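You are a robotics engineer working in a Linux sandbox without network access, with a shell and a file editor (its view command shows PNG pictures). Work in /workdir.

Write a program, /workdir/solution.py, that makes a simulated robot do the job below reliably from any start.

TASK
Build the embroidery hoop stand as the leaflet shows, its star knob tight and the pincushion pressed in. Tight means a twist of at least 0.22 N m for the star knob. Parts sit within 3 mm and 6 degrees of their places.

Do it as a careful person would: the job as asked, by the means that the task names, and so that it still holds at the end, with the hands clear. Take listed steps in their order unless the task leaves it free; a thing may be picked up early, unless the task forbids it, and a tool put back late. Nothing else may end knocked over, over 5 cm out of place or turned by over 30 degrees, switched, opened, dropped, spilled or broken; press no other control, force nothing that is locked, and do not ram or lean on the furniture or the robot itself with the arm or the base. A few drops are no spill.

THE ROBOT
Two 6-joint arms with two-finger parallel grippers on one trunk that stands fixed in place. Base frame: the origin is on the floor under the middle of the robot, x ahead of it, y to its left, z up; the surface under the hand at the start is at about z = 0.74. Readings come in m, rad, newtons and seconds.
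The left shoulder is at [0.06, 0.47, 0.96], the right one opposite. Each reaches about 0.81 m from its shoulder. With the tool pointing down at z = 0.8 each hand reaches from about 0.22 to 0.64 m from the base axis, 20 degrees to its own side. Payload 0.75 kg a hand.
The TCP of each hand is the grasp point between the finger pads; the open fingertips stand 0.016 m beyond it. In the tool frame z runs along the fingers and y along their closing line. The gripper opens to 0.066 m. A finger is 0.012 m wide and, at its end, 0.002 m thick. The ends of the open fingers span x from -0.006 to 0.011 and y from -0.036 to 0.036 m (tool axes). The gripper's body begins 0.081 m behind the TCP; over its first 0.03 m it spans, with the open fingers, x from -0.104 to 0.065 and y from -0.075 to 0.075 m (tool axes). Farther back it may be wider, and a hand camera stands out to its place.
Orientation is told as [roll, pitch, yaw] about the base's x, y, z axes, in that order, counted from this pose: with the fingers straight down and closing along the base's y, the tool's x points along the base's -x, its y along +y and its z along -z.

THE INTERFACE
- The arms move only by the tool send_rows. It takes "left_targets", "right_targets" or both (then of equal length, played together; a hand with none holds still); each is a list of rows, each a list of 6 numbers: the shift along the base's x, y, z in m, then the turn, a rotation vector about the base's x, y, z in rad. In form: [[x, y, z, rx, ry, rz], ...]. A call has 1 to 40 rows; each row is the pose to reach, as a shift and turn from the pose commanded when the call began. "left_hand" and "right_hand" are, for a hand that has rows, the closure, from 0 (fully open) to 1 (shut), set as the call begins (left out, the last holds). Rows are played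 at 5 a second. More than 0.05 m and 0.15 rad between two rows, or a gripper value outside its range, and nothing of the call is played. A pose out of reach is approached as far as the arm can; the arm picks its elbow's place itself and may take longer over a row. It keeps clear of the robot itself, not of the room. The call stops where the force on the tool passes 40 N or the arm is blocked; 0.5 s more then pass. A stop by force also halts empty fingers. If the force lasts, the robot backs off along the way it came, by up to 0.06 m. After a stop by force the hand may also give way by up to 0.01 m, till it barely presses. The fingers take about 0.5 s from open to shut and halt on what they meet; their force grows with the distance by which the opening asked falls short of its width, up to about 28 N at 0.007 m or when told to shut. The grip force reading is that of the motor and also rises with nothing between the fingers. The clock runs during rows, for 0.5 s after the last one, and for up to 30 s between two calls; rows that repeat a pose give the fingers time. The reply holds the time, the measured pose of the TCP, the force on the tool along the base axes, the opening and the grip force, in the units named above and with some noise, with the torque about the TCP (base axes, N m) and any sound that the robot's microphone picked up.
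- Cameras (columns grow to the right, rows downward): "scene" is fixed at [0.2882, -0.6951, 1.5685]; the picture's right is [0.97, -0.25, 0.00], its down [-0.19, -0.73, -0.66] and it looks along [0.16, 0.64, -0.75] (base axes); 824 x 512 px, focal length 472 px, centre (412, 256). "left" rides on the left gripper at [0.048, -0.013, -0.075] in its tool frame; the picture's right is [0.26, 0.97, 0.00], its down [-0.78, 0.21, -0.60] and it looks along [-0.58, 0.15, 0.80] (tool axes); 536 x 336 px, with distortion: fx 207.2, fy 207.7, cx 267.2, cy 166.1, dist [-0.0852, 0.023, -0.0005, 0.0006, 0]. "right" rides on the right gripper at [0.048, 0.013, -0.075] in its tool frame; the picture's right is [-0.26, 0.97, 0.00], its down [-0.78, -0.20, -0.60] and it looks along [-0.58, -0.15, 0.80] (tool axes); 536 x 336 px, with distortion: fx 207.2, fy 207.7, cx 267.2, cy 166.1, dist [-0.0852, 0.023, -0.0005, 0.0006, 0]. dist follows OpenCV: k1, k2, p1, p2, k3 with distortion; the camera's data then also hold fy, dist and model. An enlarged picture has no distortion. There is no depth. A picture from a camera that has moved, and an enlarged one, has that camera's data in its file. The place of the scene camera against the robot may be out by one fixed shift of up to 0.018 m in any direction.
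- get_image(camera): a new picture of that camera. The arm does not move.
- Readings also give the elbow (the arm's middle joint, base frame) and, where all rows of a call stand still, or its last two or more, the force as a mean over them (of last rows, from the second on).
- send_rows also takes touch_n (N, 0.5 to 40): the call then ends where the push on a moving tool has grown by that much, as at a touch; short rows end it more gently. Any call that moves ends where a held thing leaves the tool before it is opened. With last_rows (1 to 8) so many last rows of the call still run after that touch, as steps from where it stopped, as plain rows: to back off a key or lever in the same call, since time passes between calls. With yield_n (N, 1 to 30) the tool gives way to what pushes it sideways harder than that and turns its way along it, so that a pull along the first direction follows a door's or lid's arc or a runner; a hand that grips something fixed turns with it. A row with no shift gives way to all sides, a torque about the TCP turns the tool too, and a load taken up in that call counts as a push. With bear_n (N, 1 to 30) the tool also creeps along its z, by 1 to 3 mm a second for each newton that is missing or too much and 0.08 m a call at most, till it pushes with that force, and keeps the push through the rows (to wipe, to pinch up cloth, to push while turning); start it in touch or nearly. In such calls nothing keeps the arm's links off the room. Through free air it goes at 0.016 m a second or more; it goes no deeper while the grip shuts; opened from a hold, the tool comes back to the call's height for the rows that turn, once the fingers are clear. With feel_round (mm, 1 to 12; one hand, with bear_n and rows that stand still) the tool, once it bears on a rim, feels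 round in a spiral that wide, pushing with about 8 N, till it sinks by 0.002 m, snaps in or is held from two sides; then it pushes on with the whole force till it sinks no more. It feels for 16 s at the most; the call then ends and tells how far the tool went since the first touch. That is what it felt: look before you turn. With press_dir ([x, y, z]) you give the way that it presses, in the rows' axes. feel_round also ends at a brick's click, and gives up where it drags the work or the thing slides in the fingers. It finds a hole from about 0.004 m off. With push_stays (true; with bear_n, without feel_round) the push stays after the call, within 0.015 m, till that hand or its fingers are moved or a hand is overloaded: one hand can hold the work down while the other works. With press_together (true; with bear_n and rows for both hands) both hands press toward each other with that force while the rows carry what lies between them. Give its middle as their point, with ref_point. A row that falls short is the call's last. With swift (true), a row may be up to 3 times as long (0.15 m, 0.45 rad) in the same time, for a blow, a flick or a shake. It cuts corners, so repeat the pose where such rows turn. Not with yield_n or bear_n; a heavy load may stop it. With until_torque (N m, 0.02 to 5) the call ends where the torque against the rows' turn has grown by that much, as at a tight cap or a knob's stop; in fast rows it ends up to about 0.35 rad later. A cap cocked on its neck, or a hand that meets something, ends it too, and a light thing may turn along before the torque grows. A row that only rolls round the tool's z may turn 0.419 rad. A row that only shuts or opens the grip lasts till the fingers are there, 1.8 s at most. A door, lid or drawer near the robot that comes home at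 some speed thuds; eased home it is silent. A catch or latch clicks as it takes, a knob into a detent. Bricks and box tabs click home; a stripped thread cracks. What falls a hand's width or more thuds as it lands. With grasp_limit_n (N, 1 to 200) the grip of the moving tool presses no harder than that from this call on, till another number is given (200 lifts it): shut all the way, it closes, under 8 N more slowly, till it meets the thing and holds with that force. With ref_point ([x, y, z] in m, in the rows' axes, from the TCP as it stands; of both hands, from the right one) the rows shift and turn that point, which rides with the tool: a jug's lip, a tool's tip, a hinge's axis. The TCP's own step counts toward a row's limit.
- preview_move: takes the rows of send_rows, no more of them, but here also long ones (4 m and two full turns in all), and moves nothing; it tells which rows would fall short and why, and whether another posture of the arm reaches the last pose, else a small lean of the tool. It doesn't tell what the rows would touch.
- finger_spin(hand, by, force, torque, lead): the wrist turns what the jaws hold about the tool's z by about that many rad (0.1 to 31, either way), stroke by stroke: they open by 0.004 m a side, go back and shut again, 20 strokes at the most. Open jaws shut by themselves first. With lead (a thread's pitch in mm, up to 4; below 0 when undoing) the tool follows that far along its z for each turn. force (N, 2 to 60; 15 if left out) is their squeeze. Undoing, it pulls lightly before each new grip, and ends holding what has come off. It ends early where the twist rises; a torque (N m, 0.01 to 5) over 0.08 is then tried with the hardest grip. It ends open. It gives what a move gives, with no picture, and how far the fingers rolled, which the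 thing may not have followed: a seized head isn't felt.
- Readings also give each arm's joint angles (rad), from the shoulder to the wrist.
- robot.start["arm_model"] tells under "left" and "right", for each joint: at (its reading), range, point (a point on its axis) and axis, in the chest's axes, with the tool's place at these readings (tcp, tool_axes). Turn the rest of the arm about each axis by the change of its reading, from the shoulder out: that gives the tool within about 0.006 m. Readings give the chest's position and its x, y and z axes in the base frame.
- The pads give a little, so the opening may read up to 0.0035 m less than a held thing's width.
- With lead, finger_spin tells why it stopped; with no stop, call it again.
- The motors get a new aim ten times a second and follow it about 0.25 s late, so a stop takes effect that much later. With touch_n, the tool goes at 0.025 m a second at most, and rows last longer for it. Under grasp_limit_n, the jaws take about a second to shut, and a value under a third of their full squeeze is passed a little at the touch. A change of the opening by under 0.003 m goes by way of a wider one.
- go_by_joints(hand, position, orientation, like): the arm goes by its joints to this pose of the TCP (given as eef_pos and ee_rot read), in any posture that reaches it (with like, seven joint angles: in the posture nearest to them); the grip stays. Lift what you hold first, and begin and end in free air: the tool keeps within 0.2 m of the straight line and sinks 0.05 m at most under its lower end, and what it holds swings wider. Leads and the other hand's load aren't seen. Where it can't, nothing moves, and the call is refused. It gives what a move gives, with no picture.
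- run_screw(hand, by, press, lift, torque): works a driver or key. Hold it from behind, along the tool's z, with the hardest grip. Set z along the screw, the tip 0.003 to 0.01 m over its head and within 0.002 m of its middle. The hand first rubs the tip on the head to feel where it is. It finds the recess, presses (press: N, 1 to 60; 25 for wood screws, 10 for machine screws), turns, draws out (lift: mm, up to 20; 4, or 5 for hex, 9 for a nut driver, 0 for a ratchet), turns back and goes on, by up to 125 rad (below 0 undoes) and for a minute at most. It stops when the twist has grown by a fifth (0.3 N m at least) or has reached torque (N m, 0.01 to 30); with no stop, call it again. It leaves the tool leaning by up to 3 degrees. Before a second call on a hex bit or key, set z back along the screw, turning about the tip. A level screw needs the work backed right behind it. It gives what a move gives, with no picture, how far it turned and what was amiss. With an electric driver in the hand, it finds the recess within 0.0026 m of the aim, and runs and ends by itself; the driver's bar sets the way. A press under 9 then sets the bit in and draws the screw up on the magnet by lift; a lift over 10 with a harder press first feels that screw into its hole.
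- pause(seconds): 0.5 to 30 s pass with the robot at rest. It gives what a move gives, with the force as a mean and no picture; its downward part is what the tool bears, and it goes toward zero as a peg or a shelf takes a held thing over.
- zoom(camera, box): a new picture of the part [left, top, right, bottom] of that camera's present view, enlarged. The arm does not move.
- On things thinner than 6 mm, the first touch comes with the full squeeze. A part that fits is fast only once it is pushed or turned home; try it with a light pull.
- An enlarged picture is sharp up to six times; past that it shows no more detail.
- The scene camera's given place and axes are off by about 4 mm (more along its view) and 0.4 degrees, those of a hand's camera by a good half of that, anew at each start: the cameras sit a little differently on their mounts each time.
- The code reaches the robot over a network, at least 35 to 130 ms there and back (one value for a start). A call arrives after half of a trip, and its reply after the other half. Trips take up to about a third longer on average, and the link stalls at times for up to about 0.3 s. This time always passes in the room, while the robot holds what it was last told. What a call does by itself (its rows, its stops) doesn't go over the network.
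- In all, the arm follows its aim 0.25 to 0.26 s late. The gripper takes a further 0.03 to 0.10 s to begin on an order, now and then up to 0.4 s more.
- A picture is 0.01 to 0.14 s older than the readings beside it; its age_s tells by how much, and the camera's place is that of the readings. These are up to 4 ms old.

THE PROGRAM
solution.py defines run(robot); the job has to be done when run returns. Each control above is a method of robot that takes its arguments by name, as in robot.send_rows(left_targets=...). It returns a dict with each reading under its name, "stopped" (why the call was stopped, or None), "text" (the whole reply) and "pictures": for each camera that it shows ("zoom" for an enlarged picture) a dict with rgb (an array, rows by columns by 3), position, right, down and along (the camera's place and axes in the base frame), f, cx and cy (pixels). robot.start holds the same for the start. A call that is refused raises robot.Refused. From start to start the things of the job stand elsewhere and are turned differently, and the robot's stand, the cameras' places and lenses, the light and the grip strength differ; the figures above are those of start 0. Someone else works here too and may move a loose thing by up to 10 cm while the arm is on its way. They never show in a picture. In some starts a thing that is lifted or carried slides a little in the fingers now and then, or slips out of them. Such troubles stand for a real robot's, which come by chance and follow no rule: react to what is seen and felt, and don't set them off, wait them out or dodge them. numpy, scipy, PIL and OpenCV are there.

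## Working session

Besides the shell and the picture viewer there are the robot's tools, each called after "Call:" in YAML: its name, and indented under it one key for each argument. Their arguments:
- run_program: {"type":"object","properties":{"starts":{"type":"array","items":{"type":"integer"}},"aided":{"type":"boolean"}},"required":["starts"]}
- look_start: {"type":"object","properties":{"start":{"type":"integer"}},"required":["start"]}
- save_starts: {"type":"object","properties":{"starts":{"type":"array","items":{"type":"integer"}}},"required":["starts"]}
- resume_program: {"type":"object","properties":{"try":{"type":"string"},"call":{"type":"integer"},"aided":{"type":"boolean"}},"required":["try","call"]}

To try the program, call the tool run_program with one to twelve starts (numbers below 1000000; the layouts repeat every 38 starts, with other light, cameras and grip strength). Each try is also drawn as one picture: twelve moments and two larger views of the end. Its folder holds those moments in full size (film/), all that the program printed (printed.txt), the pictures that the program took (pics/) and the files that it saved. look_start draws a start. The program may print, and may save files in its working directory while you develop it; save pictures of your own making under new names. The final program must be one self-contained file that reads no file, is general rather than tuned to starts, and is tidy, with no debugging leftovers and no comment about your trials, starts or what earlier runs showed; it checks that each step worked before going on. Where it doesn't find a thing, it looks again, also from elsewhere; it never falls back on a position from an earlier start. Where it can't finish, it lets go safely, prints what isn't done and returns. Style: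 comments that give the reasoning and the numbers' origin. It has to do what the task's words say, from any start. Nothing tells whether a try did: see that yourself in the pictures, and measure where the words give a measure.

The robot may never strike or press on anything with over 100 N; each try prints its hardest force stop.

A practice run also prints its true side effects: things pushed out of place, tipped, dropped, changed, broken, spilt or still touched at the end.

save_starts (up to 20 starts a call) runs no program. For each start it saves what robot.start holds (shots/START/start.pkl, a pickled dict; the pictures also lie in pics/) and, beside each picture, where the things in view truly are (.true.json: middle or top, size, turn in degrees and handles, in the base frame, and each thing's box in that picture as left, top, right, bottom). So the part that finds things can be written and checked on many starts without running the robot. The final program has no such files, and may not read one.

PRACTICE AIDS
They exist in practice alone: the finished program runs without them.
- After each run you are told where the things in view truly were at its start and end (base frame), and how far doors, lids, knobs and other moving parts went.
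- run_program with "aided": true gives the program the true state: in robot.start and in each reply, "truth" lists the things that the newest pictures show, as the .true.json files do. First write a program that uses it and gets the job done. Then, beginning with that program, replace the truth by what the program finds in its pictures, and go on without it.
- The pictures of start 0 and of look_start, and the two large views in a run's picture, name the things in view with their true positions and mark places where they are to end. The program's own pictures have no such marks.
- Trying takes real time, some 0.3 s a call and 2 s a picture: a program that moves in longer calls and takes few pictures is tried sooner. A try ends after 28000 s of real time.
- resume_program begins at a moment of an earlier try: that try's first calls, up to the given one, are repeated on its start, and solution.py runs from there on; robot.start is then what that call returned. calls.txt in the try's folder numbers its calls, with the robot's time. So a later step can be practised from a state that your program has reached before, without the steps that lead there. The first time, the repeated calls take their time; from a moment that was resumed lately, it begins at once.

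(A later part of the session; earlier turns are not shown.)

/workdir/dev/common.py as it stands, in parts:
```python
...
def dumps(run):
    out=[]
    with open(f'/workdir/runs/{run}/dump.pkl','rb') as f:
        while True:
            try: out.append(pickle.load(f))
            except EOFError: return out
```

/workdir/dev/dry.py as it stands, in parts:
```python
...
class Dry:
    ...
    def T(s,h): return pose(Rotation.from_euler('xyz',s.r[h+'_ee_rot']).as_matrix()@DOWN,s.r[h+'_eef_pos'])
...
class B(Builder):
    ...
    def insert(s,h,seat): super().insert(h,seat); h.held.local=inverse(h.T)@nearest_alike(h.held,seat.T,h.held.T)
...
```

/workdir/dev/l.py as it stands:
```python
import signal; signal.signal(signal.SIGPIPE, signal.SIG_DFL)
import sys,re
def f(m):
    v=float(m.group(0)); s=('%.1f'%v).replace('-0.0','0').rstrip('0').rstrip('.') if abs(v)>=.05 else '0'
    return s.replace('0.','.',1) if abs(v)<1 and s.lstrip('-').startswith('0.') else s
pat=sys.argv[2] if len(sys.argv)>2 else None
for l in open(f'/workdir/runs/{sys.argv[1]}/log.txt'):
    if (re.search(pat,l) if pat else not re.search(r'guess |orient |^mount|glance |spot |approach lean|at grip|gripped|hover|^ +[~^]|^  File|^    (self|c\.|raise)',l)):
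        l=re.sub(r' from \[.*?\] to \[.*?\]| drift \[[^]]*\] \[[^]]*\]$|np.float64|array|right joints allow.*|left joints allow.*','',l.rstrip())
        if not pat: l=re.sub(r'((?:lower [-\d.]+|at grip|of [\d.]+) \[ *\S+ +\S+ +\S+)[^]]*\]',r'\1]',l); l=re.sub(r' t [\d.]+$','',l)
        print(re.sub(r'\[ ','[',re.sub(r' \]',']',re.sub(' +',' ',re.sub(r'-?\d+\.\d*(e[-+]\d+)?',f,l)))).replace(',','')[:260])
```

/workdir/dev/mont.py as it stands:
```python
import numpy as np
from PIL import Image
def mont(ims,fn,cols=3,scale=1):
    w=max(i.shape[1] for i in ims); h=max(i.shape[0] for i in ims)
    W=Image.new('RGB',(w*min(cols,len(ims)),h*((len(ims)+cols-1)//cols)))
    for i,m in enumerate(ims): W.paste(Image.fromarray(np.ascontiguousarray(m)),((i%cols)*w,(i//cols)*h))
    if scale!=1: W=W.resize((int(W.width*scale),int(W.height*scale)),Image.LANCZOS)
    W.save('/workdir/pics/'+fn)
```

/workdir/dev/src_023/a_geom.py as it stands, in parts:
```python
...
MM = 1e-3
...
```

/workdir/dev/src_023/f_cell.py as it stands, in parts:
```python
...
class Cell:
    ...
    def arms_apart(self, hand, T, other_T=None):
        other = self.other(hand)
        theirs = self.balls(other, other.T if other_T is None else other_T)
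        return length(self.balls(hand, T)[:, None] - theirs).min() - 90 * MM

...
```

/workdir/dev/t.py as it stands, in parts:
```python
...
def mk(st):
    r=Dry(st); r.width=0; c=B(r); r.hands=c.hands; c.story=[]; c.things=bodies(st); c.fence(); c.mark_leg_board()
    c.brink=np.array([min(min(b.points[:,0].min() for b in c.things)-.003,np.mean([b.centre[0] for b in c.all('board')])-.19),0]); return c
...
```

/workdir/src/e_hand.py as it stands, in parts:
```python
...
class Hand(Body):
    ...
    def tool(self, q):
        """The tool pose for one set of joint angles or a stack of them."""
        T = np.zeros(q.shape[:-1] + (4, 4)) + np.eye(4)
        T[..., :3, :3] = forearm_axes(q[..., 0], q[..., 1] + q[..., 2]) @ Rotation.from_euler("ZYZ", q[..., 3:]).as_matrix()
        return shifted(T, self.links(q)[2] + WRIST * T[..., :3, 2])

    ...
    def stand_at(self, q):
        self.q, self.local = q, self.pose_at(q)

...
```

```bash
cd /workdir; cat src/i_plan.py
```

```text
# ---------------------------------------------------------------- choosing hands, grips and places

class Grip:
    """A way to hold a part: hold is the tool's pose in the part's frame."""

    def __init__(self, at, bearing, width, tilt, cost=0.0):
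        """at (mm) is where the fingers pinch and how low their tips go."""
        R = tool_pose(0, bearing * DEG, tilt * DEG)[:3, :3]
        z, x0, x1, _, _ = FINGER[0]
        lowest = min(R[2] @ (x0, 0, z), R[2] @ (x1, 0, z))
        self.hold = pose(R, (at - np.r_[R[:2] @ ((x0 + x1) / 2, 0, z - 3), lowest]) * MM)
        self.width = width * MM
        self.cost = cost + (tilt / 30) ** 2  # leaning fingers bear on less of the part


def grips(name, sites, tilts=(*range(-80, 81, 10), -55, -45, 45, 55)):
    """The grips at sites (place, bearing, width, cost) in which the open gripper clears the part itself."""
    found = [Grip(np.array(at), bearing, width, tilt, cost) for at, bearing, width, cost in sites for tilt in tilts]
    return [grip for grip in found
            if SHAPES[name].distance(carry(grip.hold, gripper_skin(round(grip.width / MM) + 10)[:, :3])).min() > 0]


def rim_sites(radius, angles, height, width):
    return [(radius * heading(a * DEG) + height * EZ, a + side, width, 0) for a in angles for side in (90, -90)]


# Beside the notch, where an arm is whole; farther out or less deep only if need be.
ARM_SITES = [((x, 0, z), bearing, 32, (x > 30) + (z > 2)) for x in (28, 42) for z in (2, 7) for bearing in (0, 180)]
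GRIPS = {name: grips(name, *how) for name, how in {
    "base": [[((*POST, 30), a, 18 if a % 180 else 12, 0) for a in range(0, 360, 90)]],
    "spool": [[((0, 0, 18), 0, 25.5, 0)]],
    "pincushion": [[((0, 0, 16), 0, 39.5, 0)]],
    "column": [[((0, 0, 16), 0, 41.6, 0)]],
    "dark arm": [ARM_SITES],
    "pale arm": [ARM_SITES],
    "washer": [[((0, 0, 1.2), 0, 27.2, 0)]],
    "knob": [[((0, 0, 6.5), 0, 37, 0)]],
    "leg": [[((0, 0, 45), 0, 14, 0)]],
    "inner hoop": [rim_sites(72.5, (25, 45, 65), 5, 7), range(-40, 41, 10)],
    "outer hoop": [rim_sites(79.9, range(-60, 241, 15), 6, 6.2), range(-40, 41, 10)],
}.items()}
# The one grip in which the wrist can spin the knob: upright, and on its axis.
SPINNING = Grip(np.array([0, 0, 6]), 0, 37, 0)
SPINNING.hold[:2, 3] = 0
# How many turns about its axis leave a part as it was; the others count as round.
FOLDS = {"base": 1, "dark arm": 2, "pale arm": 2, "inner hoop": 4, "outer hoop": 1}
REGRIP_COST = 4.0  # as much as leaning the fingers by 60 degrees
ELBOW_ROOM = {"board": 8, "dark arm": 25, "pale arm": 25}  # mm beside the base; fingers get at the others with 14
STROKE = 2.75  # rad each way, within the wrist's roll
BACK_OFF = pose(at=-0.06 * EZ)  # takes one hand's fingers clear of the other's
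UPRIGHT_REACH = 0.565  # from the shoulder: upper arm and forearm, less room for corrections

Carry = collections.namedtuple("Carry", "cost hand grip pick put seat")


class Seat(Body):
    """Where a part is to go (mm).

    gates are the heights above that at which it meets a tip or a rim. short is
    the height at which the fingers have to let go, and slack how high it may
    come to rest.
    """

    def __init__(self, on, at, gates=(), yaw=0.0, short=0, slack=2):
        super().__init__("seat", local=upright(np.multiply(at, MM), yaw), parent=on)
        self.gates, self.short, self.slack = np.multiply(gates, MM), short * MM, slack * MM
        self.headroom = max(self.gates, default=0) - self.short + 10 * MM


def alike(part, T):
    """The poses that cannot be told from T."""
    n = FOLDS.get(part.name, 24)
    return np.array([T @ upright(0, 2 * np.pi * k / n) for k in range(n)])


def nearest_alike(part, T, near):
    step = 2 * np.pi / FOLDS.get(part.name, 1e6)
    M = T[:3, :3].T @ near[:3, :3]
    return T @ upright(0, step * round(np.arctan2(M[1, 0] - M[0, 1], M[0, 0] + M[1, 1]) / step))


def overturned(part):
    return part.parent is None and STEEPEST.get(part.name) == 180 and tilt_of(part.T) > 80 * DEG


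def way_out(tools):
    """The direction nearest to upward in which open fingers slide off a part."""
    closing = tools[..., :3, 1]
    return unit(EZ - closing * closing[..., 2:])


def gaps(shape, poses, other):
    """The distance of the shape, at each of a stack of poses, from another body."""
    relative, small, large = inverse(other.T) @ poses, shape, other.shape
    if small.radius > large.radius:
        relative, small, large = np.linalg.inv(relative), large, small
    return large.distance(carry(relative, small.few).reshape(-1, 3)).reshape(-1, len(small.few)).min(1)


class Planner(Finder):
    """Works out which hand takes a thing, how, and by way of which places."""

    def __init__(self, robot):
        super().__init__(robot)
        self.fumbles = []  # tool poses at which a grip has failed

    def rate(self, hand, tools, width, obstacles):
        """The cost of going to each of the tool poses with the jaws this far open, and away again."""
        out, skin = way_out(tools), gripper_skin(round(width / MM))
        cost = hand.strain(tools) + 0.5 * hand.strain(shifted(tools, 15 * MM * out)) \
            + np.where(np.abs(tools[:, 2, 1]) < 0.55, 6 * tools[:, 2, 1] ** 2, np.inf)
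        for fumble in self.fumbles:  # rather try 20 degrees or 25 mm from there
            cost += 1.5 * np.exp(-(((tools - fumble) * [2, 2, 2, 40]) ** 2).sum((1, 2)))
        for lift in (0, 0.02, 0.05, 0.09):
            live = np.flatnonzero(cost < np.inf)
            if not len(live) or not obstacles:
                break
            above = hand.raised(shifted(tools[live], min(lift, 0.05) * out[live]), max(lift - 0.05, 0))
            room = self.clearance(above, skin, obstacles)
            cost[live] += np.where(room > 0, 0.5 * np.exp(-np.abs(room) / (4 * MM)), np.inf)
            if lift == 0:  # better where the jaws can also open wide
                cost[live] += self.clearance(above, gripper_skin(round(width / MM) + 12), obstacles) < 0
        return cost

    def options(self, part, seat=None, roughly=False):
        """For each hand and grip, the cost and the best tool pose with the part on the seat, or where it is.

        Roughly, only the arms' reach is looked at.
        """
        T, headroom = (shifted(seat.T, seat.short * EZ), seat.headroom) if seat else (part.T, 0)
        kit, obstacles = GRIPS[part.name], [] if roughly else self.standing(part)
        tools = alike(part, T)[None] @ np.array([grip.hold for grip in kit])[:, None]
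        flat = tools.reshape(-1, 4, 4)
        cost = np.array([self.rate(hand, flat, kit[-1].width + 10 * MM, obstacles) + 0.5 * hand.strain(shifted(flat, headroom * EZ))
                         for hand in self.hands]).reshape(2, len(kit), -1)
        if seat is None and part.parent in self.hands:
            cost[:] = np.inf
            cost[self.hands.index(part.parent), kit.index(part.parent.grip)] = 0
        return cost.min(2), tools[np.arange(len(kit)), cost.argmin(2)]

    def best_carry(self, part, source, target, seat):
        """The best hand and grip that two sets of options share."""
        kit = GRIPS[part.name]
        cost = source[0] + target[0] + [grip.cost for grip in kit]
        h, g = np.unravel_index(cost.argmin(), cost.shape)
        return Carry(cost[h, g], self.hands[h], kit[g], source[1][h, g], target[1][h, g], seat)

    def on_table(self, P):
        """How far points lie within the part of the table that is known to be there and clear."""
        known = np.vstack([board.points for board in self.all("board")])
        x, y = P[..., 0], P[..., 1]
        return np.min([x - self.brink[0] - self.brink[1] * y, known[:, 0].max() - x,
                       y - known[:, 1].min() + 0.05, known[:, 1].max() + 0.05 - y], 0)

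    def rests(self, part, avoid=()):
        """Free places where the part can be set down: a leg needs a hole, the others level ground."""
        others = self.standing(part) + list(avoid)
        if part.name == "leg":
            seats = [Seat(on, at, [TENONS["leg"]]) for on, at in self.holes]
            return [seat for seat in seats if all(length(leg.T[:3, 3] - seat.T[:3, 3]) > 10 * MM for leg in self.all("leg"))]
        places = grid(np.linspace(0.25, 0.62, 24), np.linspace(-0.55, 0.55, 68), [TABLE_Z] * (3 if part.name in FOLDS else 1))
        yaws = np.random.default_rng(0).integers(8, size=len(places)) * 45 * DEG + yaw_of(self.all("board")[0].T)
        spots = np.array(list(map(upright, places, yaws)))
        core = carry(spots, part.shape.few * [0.75, 0.75, 0] + 10 * MM * EZ)  # the rest may overhang
        free = self.on_table(core).min(1) > 10 * MM
        for body in sorted(others, key=lambda body: body.name not in SLABS):
            upon = (body.distance(core.reshape(-1, 3)).reshape(len(spots), -1).max(1) < -5 * MM) \
                & (body.name in SLABS and body not in avoid)
            spots[upon, 2, 3] += SLABS.get(body.name, 0) * MM
            free &= upon | (gaps(part.shape, spots, body) > (ELBOW_ROOM.get(part.name, 14) + 5 if body in avoid else 14) * MM)
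        return [Seat(None, T[:3, 3] / MM, yaw=yaw_of(T)) for T in spots[free]]

    def cheapest(self, rests, move_to, best):
        """The best of the moves to the rests, looking closely only at those that are roughly good."""
        for move in sorted((move_to(rest, True) for rest in rests), key=lambda move: move.cost)[:150]:
            if move.cost + 0.5 < best.cost:
                best = min(best, move_to(move.seat, False), key=lambda move: move.cost)
        return best

    def plan(self, part, seat, regrip_cost=REGRIP_COST):
        """The first carry of the cheapest way to the seat, if need be by way of a resting place."""
        source, target = self.options(part), self.options(part, seat)
        direct = self.best_carry(part, source, target, seat)

        def by_way_of(rest, roughly):
            between = self.options(part, rest, roughly)
            first = self.best_carry(part, source, between, rest)
            return first._replace(cost=first.cost + regrip_cost + self.best_carry(part, between, target, seat).cost)

        if direct.cost <= regrip_cost + source[0].min() + target[0].min():
            return direct
        return self.cheapest(self.rests(part), by_way_of, direct)

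    def plan_aside(self, part, avoid):
        """The carry to a resting place clear of the bodies to avoid, and near the middle, where both hands reach."""
        source = self.options(part)

        def aside(rest, roughly):
            move = self.best_carry(part, source, self.options(part, rest, roughly), rest)
            return move._replace(cost=move.cost + 10 * abs(rest.T[1, 3]))

        return self.cheapest(self.rests(part, avoid), aside, Carry(np.inf, *[None] * 5))

    def plan_slide(self, base, for_spinning):
        """The base's way to where its post is within reach, and the parts that lie in that way.

        The knob can only be spun by a hand that stands upright over the post.
        Beyond that, the less either hand has to lean its fingers, the better.
        """
        moves = grid(np.arange(-0.2, 0.011, 0.01), np.arange(-0.1, 0.101, 0.005), [0], [0], [0], np.arange(-28, 29, 14) * DEG)
        post = base.T @ pose(at=np.r_[POST, 0] * MM)
        reach = np.array([length((post[:3, 3] + moves[:, :3] - hand.root)[:, :2]) for hand in self.hands])
        cost = for_spinning * 1000 * np.maximum(reach - UPRIGHT_REACH, 0).min(0) \
            + 200 * (np.maximum(reach - 0.54, 0) ** 2).sum(0) + length(moves * [10, 10, 0, 0, 0, 3]) + (length(moves) > MM)
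        ways = np.array([[nudged(post, k * move) for move in moves] for k in (0.35, 0.7, 1)]) @ inverse(post) @ base.T
        cost[self.on_table(carry(ways[-1], base.shape.few)).min(1) < min(self.on_table(base.points).min() - MM, 5 * MM)] = np.inf
        crowded = {}
        for body in self.standing(base):
            wanted = min(ELBOW_ROOM.get(body.name, 14) * MM, gaps(base.shape, base.T[None], body)[0] - MM)
            crowded[body] = np.min([gaps(base.shape, stage, body) for stage in ways], 0) < wanted
            cost[crowded[body]] += REGRIP_COST if body.name in GRIPS else np.inf
        best = cost.argmin()
        #D log('slide', moves[best], 'cost %.1f' % cost[best], 'reach', reach[:, best], [b.name for b in crowded if crowded[b][best]])
        return [Body("base", base.shape, T) for T in (base.T, *ways[:, best])], [body for body in crowded if crowded[body][best]]

    def plan_spin(self, knob):
        """The upright grip on the knob, with the wrist wound back for a stroke."""
        tools = alike(knob, upright(knob.T[:3, 3])) @ SPINNING.hold
        hand = min(self.hands, key=lambda hand: hand.strain(tools).min())
        tool = tools[np.abs(hand.joints_for(tools)[:, 5] + STROKE).argmin()]
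        return Carry(hand.strain(tools).min(), hand, SPINNING, tool, tool, None)

    def plan_hold(self, handle, motion=np.eye(4)):
        """How to hold the base by its post, or by a part on it, all through a motion."""
        kit = GRIPS[handle.name]
        tools = (alike(handle, handle.T)[:, None] @ np.array([grip.hold for grip in kit])).reshape(-1, 4, 4)
        cost = np.array([self.rate(hand, tools, kit[-1].width + 10 * MM, self.standing(handle)) + hand.strain(motion @ tools)
                         for hand in self.hands]) + np.resize([grip.cost for grip in kit], len(tools))
        h, i = np.unravel_index(cost.argmin(), cost.shape)
        return Carry(cost[h, i], self.hands[h], kit[i % len(kit)], tools[i], motion @ tools[i], None)

    def plan_turnover(self, part):
        """The carries of one hand that lifts an overturned part by its foot, and of the other that takes it by its top."""
        kit, flip = GRIPS[part.name], pose(turn(EX * np.pi), 2 * part.shape.centre[2] * EZ)
        inverted, straight = Seat(part, 0), min(kit, key=lambda grip: grip.cost)
        inverted.local = flip
        costs, picks = self.options(part, inverted)
        # The second hand takes an arm at its other end, and a round part across the first hand's jaws.
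        facing = inverse(straight.hold) @ upright(0, np.pi if part.name in FOLDS else np.pi / 2) @ flip
        best = Carry(np.inf, *[None] * 5), None
        for h, (giver, taker) in enumerate((self.hands, self.hands[::-1])):
            places = grid([0.34, 0.42], [1.04, 1.12, 1.2], range(30, 121, 30), (60, 75, 90), range(0, 360, 45))
            takes = np.array([tool_pose((x, 0, z), np.sign(giver.shoulder[1]) * bearing * DEG, tilt * DEG) @ upright(0, roll * DEG)
                              for x, z, bearing, tilt, roll in places])
            taking = taker.strain(takes) + taker.strain(takes @ BACK_OFF)
            for g in np.flatnonzero(costs[h] < np.inf):
                offers = takes @ facing @ kit[g].hold
                cost = costs[h, g] + kit[g].cost + taking + giver.strain(offers) + giver.strain(offers @ BACK_OFF)
                i = cost.argmin()
                if cost[i] < best[0].cost:
                    best = Carry(cost[i], giver, kit[g], picks[h, g], offers[i], None), Carry(0, taker, straight, takes[i], None, None)
        if best[1] is None:
            raise Lost(f"no hand gets at the overturned {part.name}")
        return best

    def hemmed_in(self, part):
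        """Round parts can be taken from any side, but a cross arm may lie too close along a board."""
        return part.name.endswith("arm") and self.options(part)[0].min() > 4

    def plan_shove(self, arm):
        """The hand, the tool pose and the shift that draw a cross arm into the open, by shut fingertips in its slot."""
        shifts, others = grid(*[np.arange(-0.05, 0.051, 0.0025)] * 2, [0]), self.standing(arm)
        spots = shifted(upright((*arm.centre[:2], TABLE_Z), yaw_of(arm.T)), shifts)
        room = np.min([gaps(arm.shape, spots, body) for body in others] + [self.on_table(spots[:, :3, 3])], 0)
        goal = spots[np.argmax(np.minimum(room, 22 * MM) - 0.1 * length(shifts))]
        depth = (8 if arm.name == "pale arm" else 2) * MM  # 5 to 6 mm into the slot
        start, end = carry(arm.T, (depth + 4 * MM) * EZ) - 4 * MM * EZ, carry(goal, depth * EZ)
        along = yaw_of(arm.T) / DEG + 90 * (arm.name == "pale arm")  # the tips only fit along the slot's long side
        pokes = [Grip(0, along + side + skew, 0, tilt, abs(skew) / 20)
                 for side in (0, 180) for skew in (-25, 0, 25) for tilt in (-30, -15, 0, 15, 30, 45)]
        holds = np.array([poke.hold for poke in pokes])
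        cost = np.array([sum(self.rate(hand, shifted(holds, at), 0, others) for at in (start, end)) for hand in self.hands]) \
            + [2 * poke.cost for poke in pokes]
        if cost.min() == np.inf:
            raise Lost(f"no hand gets at the {arm.name}")
        h, i = np.unravel_index(cost.argmin(), cost.shape)
        return self.hands[h], shifted(holds[i], start), end - start
```

```bash
cd /workdir; python dev/l.py 024_start16 . | grep -v "orient\|guess" | cut -c1-230 | tail -62 | head -48
```

```text
 approach lean .3 after 1
 peck 9.3 [-.2 -1 6.4] F [-1.3 -.8 -.5] w 38.7 t 731.9
v25 watch off [.1 -.8 6.5 -.1 .6 0] sup [.6 .8 .4 .8] slid .3 LOW base 45/163
 sink 0 [.1 -.4 2] F [-2.6 -3.2 .4] w 38.7 t 734.2
v26 watch WIDE off [.7 -.1 -.6 0 -3 0] sup [.7 .7 .4 .7] slid 1.4 LOW base 48/311
== press 20 .1 right tilt 0 call 340 t 737.9
v27 glance pincushion [72.5 136.7 75.9 58.1] drift [.2 .2 -.6 -.2 -.2 0] moved [-.5 -.6 0 .1 .1 .1]
 approach lean .2 after 0
 at grip [1.1 1.8 3.8 .4 -.4 -.2] open 62
 approach lean .1 after 0
 at grip [.5 0 3.3 -.1 -.2 .3] open 62
 gripped 38.4 of 39.5 [.8 .3 3.3 0 -.3 .3] t 752
 spot 3.5 [-.3 0 .1]
 TOLD 
 push 20 [-.6 .1 14.8] None [357.7 -83 788.9]
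 pulled [-1.6 -1.2 1.8] [3.1 4.7 -3.6]
v28 watch WIDE off [1.2 .1 0 -1.2 -1.5 0] sup [.5 .7 .5 .7] slid 2.2 LOW base 49/289
 base .4 1.2
== carry column cost 8.3 right tilt 40 gates call 355 t 764
v29 glance column [72.5 125.7 72.5 125.7] drift [0 .1 .1 0 .1 0] moved [.1 -.4 0 0 0 1.9]
 approach lean .4 after 0
 at grip [-1.2 -.7 1.9 .1 -.1 .3] open 66
 gripped 40.4 of 41.6 [-1 -.6 2 .3 -.2 .2] t 778
 spot 1.6 [.1 .2 .1]
 TOLD left hand out of reach approached as far as the arm can: row 4 (row 4: the arm would meet the other arm; short by 0 m and 0 rad) | 
TROUBLE the left arm stopped: stopped in row 4 (right hand): the arm was blocked; the commanded pose is now the measured one t 785.5
 TOLD 
 TOLD 
== carry column cost 1.9 right tilt 40 call 370 t 794.5
 TOLD left hand out of reach approached as far as the arm can: row 3 (row 3: the arm would meet the other arm; short by 0 m and 0 rad) | 
TROUBLE the left arm does not get there t 797.6
 TOLD right hand out of reach approached as far as the arm can: row 2 (row 2: the arm would meet the other arm; short by 0 m and 0 rad) | 
== carry column cost 1.9 right tilt 40 call 376 t 802.2
 TOLD left hand out of reach approached as far as the arm can: row 1 (row 1: the arm would meet the other arm; short by 0 m and 0 rad) | 
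TROUBLE the left arm does not get there t 804.9
 TOLD right hand out of reach approached as far as the arm can: row 1 (row 1: the arm would meet the other arm; short by 0 m and 0 rad) | 
TROUBLE the right arm does not get there t 809.3
== carry column cost 1.9 right tilt 40 call 386 t 813
TROUBLE the left arm does not get there t 815.8
TROUBLE the right arm does not get there t 820.2
TROUBLE the right arm does not get there t 823.9
TROUBLE the right arm does not get there t 827.5
TROUBLE the right arm does not get there t 831.1
TROUBLE the right arm does not get there t 834.8
TROUBLE the right arm does not get there t 838.3
TROUBLE the right arm does not get there t 841.9
TROUBLE the right arm does not get there t 845.5
TROUBLE the right arm does not get there t 849
```

```bash
cd /workdir; cat dev/common.py; ls runs/024_start16 runs/024_start16/film; sed -n 355,375p runs/024_start16/calls.txt | cut -c1-250
```

```text
import pickle,sys,time,inspect,glob,os
for f in sorted(glob.glob('/workdir/src/*.py')): exec(compile(open(f).read().replace('#D ',''),f,'exec'))
from mont import mont; from draw import draw
np.set_printoptions(precision=2,suppress=True,linewidth=200)
KIND={'hoop stand base':'base','round column':'column','dark cross arm':'dark arm','pale cross arm':'pale arm','thick washer':'washer','rose cotton spool':'spool','lugged inner hoop':'inner hoop','dark outer hoop':'outer hoop','hoop leg':'leg','star knob':'knob','pincushion':'pincushion','hoop parts board':'board','leg parts board':'board'}
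def true_body(t):
    T=upright([t['centre'][0],t['centre'][1],t['foot_top_z'][0]],t['yaw']*DEG)
    if t['name']=='dark outer hoop': T=T@upright([0,-5.5*MM,0],np.pi)
    return Body(KIND[t['name']],SHAPES[KIND[t['name']]],T)
def log(*a):
    if '-v' in sys.argv: print(*a)
def show(*a): pass
def dump(*a): pass
def told(r): return ''
def report(*a): pass
Cell.tell=report
def dumps(run):
    out=[]
    with open(f'/workdir/runs/{run}/dump.pkl','rb') as f:
        while True:
            try: out.append(pickle.load(f))
            except EOFError: return out
runs/024_start16:
calls.txt
dump.pkl
film
film.png
log.txt
pics
printed.txt
solution.py
v001.jpg
v002.jpg
v003.jpg
v004.jpg
v005.jpg
v006.jpg
v007.jpg
v008.jpg
v009.jpg
v010.jpg
v011.jpg
v012.jpg
v013.jpg
v014.jpg
v015.jpg
v016.jpg
v017.jpg
v018.jpg
v019.jpg
v020.jpg
v021.jpg
v022.jpg
v023.jpg
v024.jpg
v025.jpg
v026.jpg
v027.jpg
v028.jpg
v029.jpg

runs/024_start16/film:
00_0s.png
01_29s.png
02_66s.png
03_122s.png
04_159s.png
05_208s.png
06_286s.png
07_361s.png
08_447s.png
09_563s.png
10_738s.png
11_906s.png
355 764.0 s send_rows
356 769.4 s send_rows
357 769.6 s zoom
358 771.5 s send_rows
359 773.5 s send_rows
360 776.4 s send_rows
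361 778.0 s send_rows
362 780.4 s send_rows
363 784.1 s send_rows
364 785.5 s send_rows
365 786.3 s go_by_joints
366 787.4 s send_rows
367 788.2 s go_by_joints
368 790.9 s send_rows
369 791.9 s go_by_joints
370 794.5 s send_rows
371 797.6 s send_rows
372 798.5 s go_by_joints
373 799.5 s send_rows
374 800.4 s go_by_joints
375 801.2 s go_by_joints
```

View /workdir/runs/024_start16/film.png

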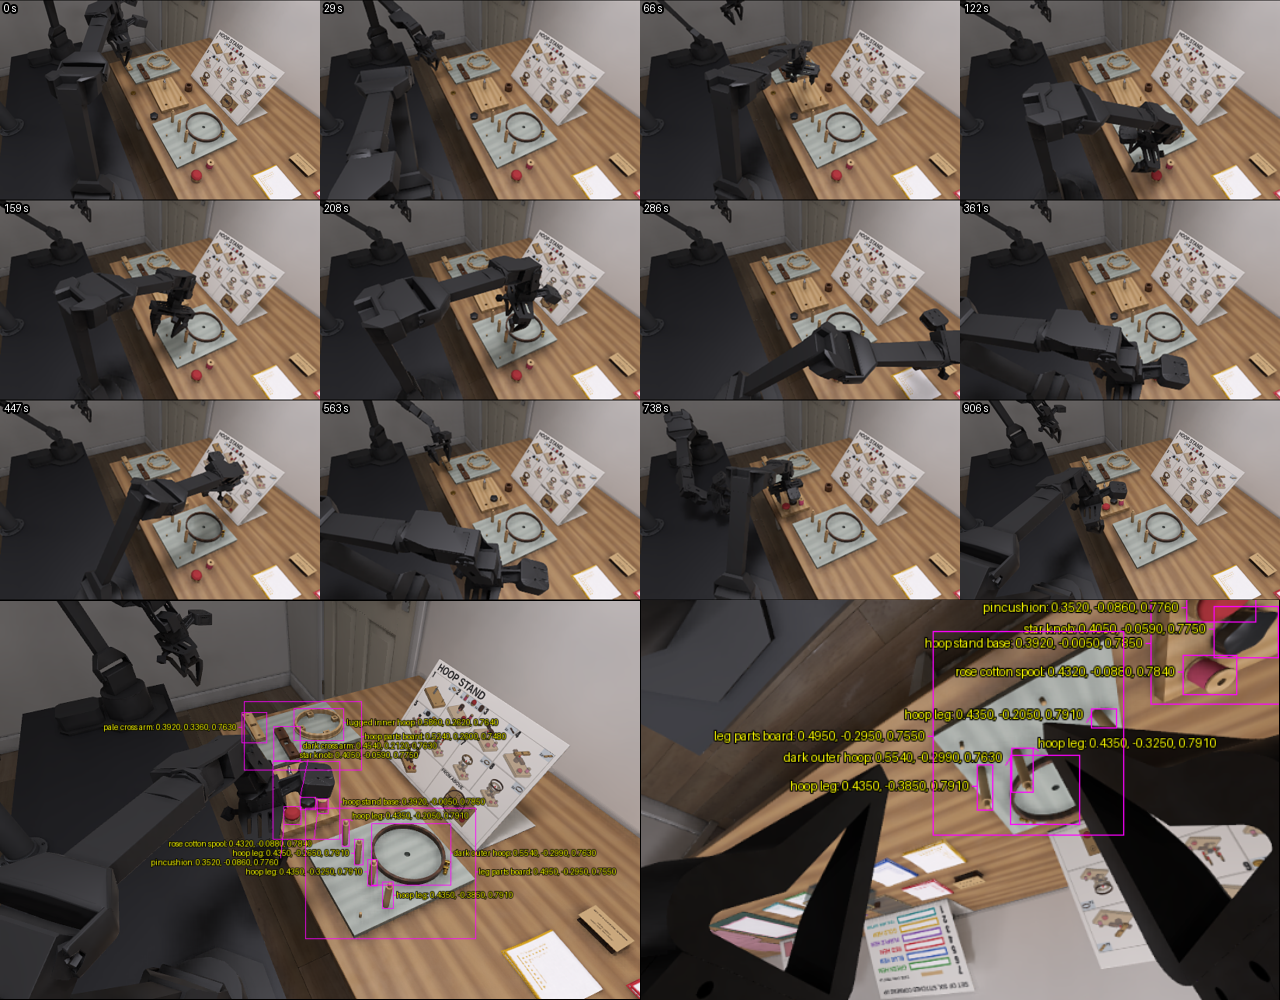

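```bash
cd /workdir/dev; cat t.py | head -40; cat e9.py | head -80
```

```text
from dry import *
def mk(st):
    r=Dry(st); r.width=0; c=B(r); r.hands=c.hands; c.story=[]; c.things=bodies(st); c.fence(); c.mark_leg_board()
    c.brink=np.array([min(min(b.points[:,0].min() for b in c.things)-.003,np.mean([b.centre[0] for b in c.all('board')])-.19),0]); return c
if __name__=='__main__':
  for st in (3,7):
    c=mk(st); p=c.all('pincushion')[0]; b=c.all('base')[0]
    print(st,p.T[:3,3]*1000,'easel',c.no_go[0].points[:,0].min(),[ (t['name'],t['centre'],t['size']) for t in truth(st) if t['name'] not in KIND])
    print(c.options(p)[0].min(0)); b.local=shifted(b.T,[-.15,0,0]); print(c.options(p)[0].min(0)); c.no_go=[]; print(c.options(p)[0].min(0)); print(c.options(p,roughly=True)[0].min(0))
  c=mk(7); a=c.all('dark arm')[0]; print(a.T[:3,3]*1000,yaw_of(a.T)/DEG,[(o.name,round(gaps(a.shape,a.T[None],o)[0]/MM)) for o in c.things if gaps(a.shape,a.T[None],o)[0]<.05]); print(c.options(a)[0].min(),c.options(a,roughly=True)[0].min()); print(c.plan_shove(a)[2]*1000)
  c=mk(1); a=c.all('pale arm')[0]; print(a.T[:3,3]*1000,yaw_of(a.T)/DEG,[(o.name,round(gaps(a.shape,a.T[None],o)[0]/MM)) for o in c.things if gaps(a.shape,a.T[None],o)[0]<.05]); print(c.options(a)[0].min(),c.options(a,roughly=True)[0].min()); print(c.plan_shove(a)[2]*1000,c.brink)
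LIMIT=2200
def run(robot):
    c=Builder(Spy(robot)); log(time.strftime('%T')); c.robot.limit=LIMIT
    try:
        with slot(5): c.take_stock()
        c.build(); log('BUILT')
    except (Lost,Trouble) as e: log('GAVE UP',repr(e),c.undone[:1])
    except Exception: log('FAILED',traceback.format_exc()[-900:])
    c.robot.limit=1e9; c.stand_down()
    if not c.undone: verdict(c)
    log('END',c.robot.t,'calls',c.robot.calls,'pics',c.robot.n,'cpu %.0f'%time.process_time(),time.strftime('%T'),'mem',resource.getrusage(0).ru_maxrss//1024)
```

```bash
cd /workdir/dev; cat > /tmp/a.py <<'E'
import sys; sys.path.insert(0,'/workdir/dev')
from t import *
d=[x for x in dumps('024_start16') if x[0]=='sent']
b=mk(16)
H={h.name:h for h in b.hands}
k=[i for i,x in enumerate(d) if x[7] and 'blocked' in x[7]][0]
for i,x in enumerate(d):
    h=H[x[1]]; h.stand_at(x[3])
    if k-18<i<k+12: print(i,x[1],'cmd',x[2],'q',x[3],'at',h.T[:3,3],'apart %.0f'%(b.arms_apart(h,h.T)/MM),'cmd apart %.0f'%(b.arms_apart(h,h.tool(x[2]))/MM),x[5],(x[7] or '')[:30])
E
OMP_NUM_THREADS=1 python /tmp/a.py
```

```text
187 right cmd [0.89 0.85 1.27 0.05 1.02 2.01] q [0.89 0.87 1.28 0.04 1.02 2.01] at [ 0.36 -0.09  0.79] apart 91 cmd apart 93 [4.0, 5.2, -1.8] 
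188 right cmd [0.89 0.86 1.27 0.04 1.01 2.01] q [0.89 0.88 1.28 0.04 1.01 2.02] at [ 0.36 -0.09  0.79] apart 91 cmd apart 93 [0.1, -0.1, -0.1] 
189 right cmd [0.89 0.86 1.27 0.04 1.01 2.01] q [0.89 0.88 1.28 0.04 1.02 2.01] at [ 0.36 -0.09  0.79] apart 91 cmd apart 93 [-2.1, -2.3, -0.7] 
190 right cmd [0.89 0.86 1.27 0.04 1.02 2.01] q [0.89 0.88 1.28 0.04 1.02 2.01] at [ 0.36 -0.09  0.79] apart 91 cmd apart 93 [2.4, 2.4, -0.2] 
191 right cmd [0.89 0.9  1.29 0.04 1.01 2.01] q [0.89 0.88 1.28 0.04 1.01 2.01] at [ 0.36 -0.09  0.79] apart 91 cmd apart 90 [-0.6, 0.1, 14.8] 
192 right cmd [0.89 0.86 1.27 0.04 1.01 2.01] q [0.89 0.88 1.28 0.04 1.01 2.01] at [ 0.36 -0.09  0.79] apart 91 cmd apart 93 [0.1, 1.4, -0.7] 
193 right cmd [0.89 0.84 1.27 0.04 1.03 2.01] q [0.89 0.87 1.28 0.04 1.03 2.01] at [ 0.36 -0.1   0.79] apart 90 cmd apart 93 [3.1, 4.7, -3.6] 
194 right cmd [0.89 0.86 1.27 0.04 1.02 2.01] q [0.89 0.87 1.29 0.04 1.01 2.01] at [ 0.36 -0.1   0.79] apart 90 cmd apart 93 [-1.3, -2.4, 0.0] 
195 right cmd [0.89 0.85 1.28 0.04 1.01 2.01] q [0.89 0.87 1.29 0.04 1.01 2.01] at [ 0.36 -0.09  0.79] apart 91 cmd apart 92 [4.3, 6.9, -1.5] 
196 right cmd [0.89 0.78 1.25 0.04 1.1  2.01] q [0.89 0.81 1.26 0.04 1.1  2.01] at [ 0.36 -0.09  0.83] apart 91 cmd apart 94 [3.4, 4.9, -0.9] 
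197 right cmd [ 0.63  1.3   0.46  0.1   0.67 -0.04] q [ 0.62  1.32  0.49  0.1   0.67 -0.04] at [ 0.63 -0.05  0.81] apart 204 cmd apart 204 [-11.7, -8.5, 0.7] 
198 right cmd [ 0.63  1.32  0.47  0.1   0.64 -0.04] q [ 0.62  1.34  0.49  0.1   0.65 -0.04] at [ 0.63 -0.04  0.8 ] apart 202 cmd apart 203 [-16.3, -13.0, 2.4] 
199 right cmd [ 0.63  1.36  0.46  0.1   0.61 -0.04] q [ 0.62  1.38  0.48  0.11  0.61 -0.05] at [ 0.63 -0.04  0.78] apart 197 cmd apart 199 [-0.4, 0.7, -0.4] 
200 right cmd [ 0.62  1.37  0.47  0.11  0.59 -0.05] q [ 0.62  1.38  0.49  0.11  0.59 -0.06] at [ 0.63 -0.04  0.77] apart 197 cmd apart 198 [-4.9, -3.0, 2.0] 
201 right cmd [ 0.62  1.36  0.48  0.11  0.59 -0.06] q [ 0.62  1.38  0.5   0.11  0.58 -0.06] at [ 0.63 -0.04  0.77] apart 197 cmd apart 199 [1.6, 0.4, 0.5] 
202 right cmd [ 0.62  1.31  0.5   0.11  0.62 -0.05] q [ 0.62  1.34  0.52  0.11  0.62 -0.05] at [ 0.63 -0.05  0.79] apart 201 cmd apart 203 [3.1, 2.0, -3.1] 
203 right cmd [ 1.17  0.98  0.88 -0.71  1.14  1.56] q [ 1.18  1.    0.88 -0.7   1.14  1.55] at [0.39 0.02 0.87] apart 50 cmd apart 57 [3.6, 10.2, -0.8] 
204 left cmd [-0.91 -0.21  2.03  0.25  1.26 -1.31] q [-1.62  0.86  1.09  0.86  1.4  -1.88] at [ 0.18 -0.03  0.92] apart 0 cmd apart 135 [1.1, 11.3, -0.6] stopped in row 4 (right hand):
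205 left cmd [-1.62  0.84  1.08  0.86  1.4  -1.88] q [-1.62  0.87  1.08  0.85  1.4  -1.88] at [ 0.18 -0.03  0.92] apart 1 cmd apart -2 [0.2, -6.5, -0.1] 
206 left cmd [-1.63  0.79  0.99  0.84  1.49 -1.79] q [-1.63  0.81  1.01  0.84  1.49 -1.79] at [ 0.18 -0.03  0.96] apart 3 cmd apart 5 [-0.4, -1.4, -0.9] 
207 right cmd [ 1.17  0.92  0.81 -0.66  1.23  1.46] q [ 1.17  0.95  0.82 -0.66  1.22  1.46] at [0.39 0.02 0.92] apart 1 cmd apart 3 [6.7, 14.2, -0.3] 
208 left cmd [-0.91 -0.21  2.03  0.25  1.26 -1.31] q [-1.5   0.62  1.19  0.72  1.45 -1.7 ] at [0.22 0.02 0.99] apart -29 cmd apart 133 [0.0, -12.1, -0.8] 
209 left cmd [-1.5   0.61  1.18  0.72  1.45 -1.7 ] q [-1.5   0.62  1.19  0.72  1.45 -1.7 ] at [0.22 0.02 0.99] apart -30 cmd apart -23 [-0.2, -1.0, 0.0] 
210 right cmd [ 1.17  0.9   0.7  -0.63  1.33  1.37] q [ 1.17  0.94  0.81 -0.65  1.24  1.45] at [0.39 0.02 0.92] apart -31 cmd apart -26 [-0.2, -1.8, -6.0] 
211 left cmd [-0.91 -0.21  2.03  0.25  1.26 -1.31] q [-1.46  0.56  1.26  0.68  1.43 -1.66] at [0.23 0.04 0.99] apart -27 cmd apart 133 [-2.5, -14.1, -0.9] 
212 left cmd [-1.46  0.55  1.25  0.68  1.43 -1.66] q [-1.46  0.56  1.26  0.68  1.43 -1.66] at [0.23 0.04 0.99] apart -27 cmd apart -21 [0.4, 0.0, 0.0] 
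213 right cmd [ 1.16  0.89  0.68 -0.61  1.36  1.35] q [ 1.16  0.94  0.81 -0.64  1.25  1.44] at [0.39 0.02 0.93] apart -27 cmd apart -25 [2.4, 8.7, -3.9] 
214 left cmd [-1.46  0.54  1.25  0.68  1.43 -1.66] q [-1.46  0.56  1.26  0.68  1.43 -1.66] at [0.23 0.04 0.99] apart -27 cmd apart -21 [0.4, -1.0, 1.7] 
215 right cmd [ 1.16  0.89  0.68 -0.61  1.36  1.34] q [ 1.16  0.94  0.8  -0.63  1.26  1.42] at [0.39 0.01 0.93] apart -28 cmd apart -24 [-6.3, -14.2, -6.6] 
```

```bash
cd /workdir; grep -h "spot" runs/024_start*/log.txt | awk '{print $2}' | sort -n | awk '{a[NR]=$1} END{print NR, a[1],a[int(NR*.25)],a[int(NR*.5)],a[int(NR*.75)],a[int(NR*.9)],a[NR]}'; grep -n "TRUNK" src/*.py | head; cat src/c_parts.py | sed -n 1,112p
```

```text
107 1.22 1.67 2.03 2.34 2.84 3.64
src/c_parts.py:109:TRUNK = (Shape(300).box((-200, 170), (-620, 620), (600, 840), "black")
src/e_hand.py:106:            room[near, 6] = TRUNK.distance(P.reshape(-1, 3)).reshape(len(P), -1).min(1) - 14 * MM
# ---------------------------------------------------------------- the kit and the gripper
# All sizes are in mm, measured from enlarged pictures. A part's origin is the
# middle of its underside, with z up as it sits in the finished stand.

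POST, PIN, SOCKET = (-35, 0), (82, 42), (82, -38)  # places on the base
LEG_CIRCLE = 60  # radius on which the four legs stand
SLABS = {"board": 16, "base": 24}  # what other things can lie on, and how high
TENONS = {"leg": 11, "pincushion": 10}  # what can stand in a hole, and how deep
HOMES = {"leg": [(x, -60) for x in (-90, -30, 30, 90)], "pincushion": [(0, 55)]}  # those holes, in the legs' board
PEGS = [(-30, -120), (90, -120)]  # spare pegs on that board


def base_shape():
    return (Shape(3).box((-115, 115), (-75, 75), (2.6, 24), "wood")  # the slab stands on low feet
            .box((-44, -26), (-6, 6), (24, 71.2), "steel")
            .box((-43, -27), (-5, 5), (71.2, 73), "steel")
            .rod(3.85, 73, 91.2, "steel", at=POST, bevel=(0, 1))
            .rod(2.7, 24, 54, "brass", at=PIN, bevel=(0, 1))
            .rod(6.5, 12, 24, None, at=SOCKET).done())


def cross_arm_shape(paint, notch, web, slot):
    shape = Shape(2.5).box((-76, 76), (-16, 16), (0, 14), paint).box((-16.45, 16.45), (-16, 16), notch, None)
    shape.box((-slot[0], slot[0]), (-slot[1], slot[1]), web, None)
    for x in (-LEG_CIRCLE, LEG_CIRCLE):
        shape.rod(4.3, 0, 14, None, at=(x, 0))
    return shape.done()


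def inner_hoop_shape():
    shape = Shape(3).rod(76, 3, 17, "wood", bore=69, bevel=(0, 1.5)).rod(80.5, 0, 3, "wood", bore=69)
    for k in (1, -1):
        shape.box((50 * k, 72 * k), (-10, 10), (0, 12), "wood").rod(4.7, 0, 12, None, at=(k * LEG_CIRCLE, 0))
        shape.box((-10, 10), (50 * k, 72 * k), (0, 12), "wood").rod(4.7, 0, 12, None, at=(0, k * LEG_CIRCLE))
    return shape.done()


def outer_hoop_shape():
    shape = Shape(3).rod(83, 0, 13.7, "dark", bore=76.8)
    for k in (1, -1):
        shape.box((5.2 * k, 10.8 * k), (-94, -81), (2.3, 11.5), "brass")
    thumb_screw = [(x, -89.7 + 4.5 * np.cos(a), 7 + 4.5 * np.sin(a))
                   for x in (-24, -14) for a in np.arange(6) * 60 * DEG]
    return shape.hull(thumb_screw, "brass").done()


def knob_shape():
    return (Shape(1.5).lathe([(0, 6), (18, 6), (18, 20), (0, 20)], "black", lobes=1.3)
            .lathe([(0, 20), (18, 20), (7, 22), (0, 22)], "black", lobes=1.3, smooth=True)
            .rod(18.4, 5.6, 6, "black").rod(8.8, 0, 5.6, "black").done())


def cushion_shape():
    dome = [(20.2 * np.cos(a), 28.4 + 15.3 * np.sin(a)) for a in np.arange(-12, 90, 10) * DEG]
    return (Shape(2, rough=0.4).rod(5.9, 0, 10, "wood", bevel=(1, 0)).rod(19.6, 10, 25.3, "wood", bevel=(2.4, 0))
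            .lathe([(0, dome[0][1]), *dome, (0, 43.7)], "red", smooth=True).done())


def spool_shape():
    return (Shape(1.5).rod(13.3, 0, 2.9, "wood", bore=3.5).rod(10, 2.9, 37.1, "rose", bore=3.5)
            .rod(12.65, 5.2, 34.8, "rose", bore=3.5).rod(13.3, 37.1, 40, "wood", bore=3.5).done())


def leg_shape():
    return (Shape(1.5).rod(4, 0, 11, "wood", bevel=(1, 0)).rod(7, 11, 82, "wood")
            .rod(4, 82, 92, "wood", bevel=(0, 1)).done())


SHAPES = {
    "base": base_shape(),
    "board": Shape(5).box((-120, 120), (-150, 150), (0, 16), "green").done(),
    "peg": Shape(2).rod(3.2, 16, 29, "wood").done(),
    "spool": spool_shape(),
    "pincushion": cushion_shape(),
    "column": Shape(2).rod(20.8, 0, 36, "dark", bore=11.1).done(),
    "dark arm": cross_arm_shape("dark", notch=(7, 14), web=(0, 7), slot=(9.45, 6.45)),
    "pale arm": cross_arm_shape("wood", notch=(0, 7), web=(7, 14), slot=(6.45, 9.45)),
    "washer": Shape(1.5).rod(13.6, 0, 6, "brass", bore=4.25).done(),
    "knob": knob_shape(),
    "leg": leg_shape(),
    "inner hoop": inner_hoop_shape(),
    "outer hoop": outer_hoop_shape(),
}


def finger_shape(side, sections):
    """A piece of a finger, in the tool's axes, from sections (z, x from, x to, y from, y to)."""
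    corners = [(x, side * y, z) for z, x0, x1, y0, y1 in sections for x in (x0, x1) for y in (y0, y1)]
    return Shape(2).hull(corners, "black")


FINGER = [(16, -1.27, 8.27, 0, 2), (-15, -11.6, 15.15, 2.65, 13.5), (-35, -18, 20, 4, 22),
          (-42, -21, 28, 5, 24), (-52, -22, 28, 5, 25), (-58, -17, 21, 6, 25), (-72, -17, 21, 6, 25)]
FINGER_PIECES = {side: [finger_shape(side, FINGER[a:b]).done() for a, b in ((0, 2), (1, 3), (2, 6), (5, 7))]
                 for side in (1, -1)}


def palm_shape():
    shape = Shape(6).box((-18, 23), (-75, 75), (-93, -71), "black").box((-24, 26), (-75, 75), (-98, -93), "black")
    shape.box((-36, 33), (-35, 35), (-215, -90), "black")
    camera, bracket = [(23, -83), (49, -94), (64, -83), (55, -72)], [(-100, -97), (-111, -119), (-68, -140), (-36, -125)]
    for outline, half_width in ((camera, 24), (bracket, 30)):
        shape.hull([(x, y, z) for x, z in outline for y in (-half_width, half_width)], "black")
    return shape.done()


PALM = palm_shape()
# What the robot keeps its grippers off, as preview_move tells: the beam between the shoulders, and the arms' feet.
TRUNK = (Shape(300).box((-200, 170), (-620, 620), (600, 840), "black")
         .rod(105, 600, 905, "black", at=(60, 470)).rod(105, 600, 905, "black", at=(60, -470)))
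```

```bash
cd /workdir; python dev/l.py 024_start14 . | grep -v "orient\|guess" | cut -c1-230 | tail -42
```

```text
v89 watch WIDE off [-.3 -.1 -.3 .1 -.2 0] sup [.8 .5 .7 .7] slid .2
== carry inner hoop cost .1 left tilt 0 gates call 762 t 1486.2
v90 glance inner hoop [78.8 232.3 78.8 232.3] drift [.1 -.1 .1 0 .1 0] moved [-.2 .2 0 0 0 .1]
 approach lean .2 after 0
 at grip [1.2 0 2.3 .2 -.2 -.1] open 29
 approach lean .3 after 0
 at grip [1.1 .2 1.4 .2 0 .2] open 29
 gripped 6 of 7 [1.6 .1 1.5 .2 -.2 .1] t 1506.8
 spot 1.6 [0 -.2 .1]
v91 watch WIDE off [-3.6 -1.2 20.2 -.1 .7 -.7] sup [.7 .7 .7 .8] slid .3
 hover [-1.2 .8 12] F [-1 1.6 -2] w 6 t 1521.4
v92 watch off [-1.1 .9 11.7 .3 .4 .2] sup [.7 .8 .8 .8] slid .3
 approach lean .3 after 0
 peck 10 [-.8 1 2.2] F [1.4 -.7 -1.1] w 6 t 1525
v93 watch off [-.4 .9 1.9 .9 .8 -.2] sup [.7 .8 .7 .7] slid .1
v94 watch WIDE off [-.2 0 -.2 0 -.1 .1] sup [.7 .7 .7 .7] slid .1
== carry outer hoop cost 1.3 right tilt 20 gates call 785 t 1529
v95 glance outer hoop [82.5 140.1 82.5 140.1] drift [.3 .3 -.2 -.1 .2 0] moved [-.6 -.7 0 0 -.1 0]
 approach lean .2 after 0
 at grip [.2 -.2 2.2 0 -.3 .2] open 29
 approach lean .1 after 0
 at grip [-.4 -.3 -.8 -.1 0 -.1] open 29
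 gripped 5.1 of 6.2 [-.3 -.2 -.7 -.1 0 -.1] t 1546.8
 spot 2 [.1 .2 .1]
v96 watch WIDE off [-1.3 0 30.1 -.3 .2 -.9] sup [.7 .7 .7 .7] slid .8
 hover [0 -.5 16.7] F [4.3 5.3 -.3] w 5.1 t 1566
v97 watch off [-1.1 -.6 16.1 -.3 .3 -.1] sup [.7 .7 .7 .7] slid .4
 approach lean .3 after 0
 peck 14 [.2 -1.1 6.5] F [.4 .4 -1] w 5.1 t 1569.6
v98 watch off [-.9 -.7 6 -.6 .1 0] sup [.7 .7 .7 .7] slid .3
v99 watch WIDE off [4 -3.2 16.9 1.3 1.3 -1.3] sup [.6 .7 .5 .6] slid .3 LOW inner hoop 21/335
v100 watch WIDE off [3.5 -2.2 16.2 2.5 2.1 -1.3] sup [.5 .7 .5 .6] slid .2 LOW inner hoop 20/324
 spot 2 [.1 .2 .1]
v101 watch WIDE off [0 -2.1 16.4 27.3 -1.3 -2.7] sup [.4 .2 .4 .5] slid .3 LOW inner hoop 12/460
TROUBLE the outer hoop is not seen where it should be t 1579
 look_for base [.4 .1 .8] .2 5 (([401.2 87.4  786.7]) (.4) (.4))
 look_for base [.4 .1 .8] .3 5 (([401.1 87 786.2]) (.5) (.2))
v103 TOLD 
 look_for base [.4 .1 .8] .2 5 (([401 87.3 786.6]) (.4) (.3))
v104BUILT
VERDICT 13 colum .9; dark .3 yaw -2 tilt 0; pale .3 yaw -3 tilt 0; washe .3; spool 1; inner 891.4 yaw -27 tilt 0 BAD; outer 871 yaw 102 tilt 129 BAD; leg 3.3; leg 1.5; leg 2.1; leg 3.4 BAD; knob .3; pincu .6
END 1726.1 calls 872 pics 294 cpu 179 00:42:46 mem 582
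```

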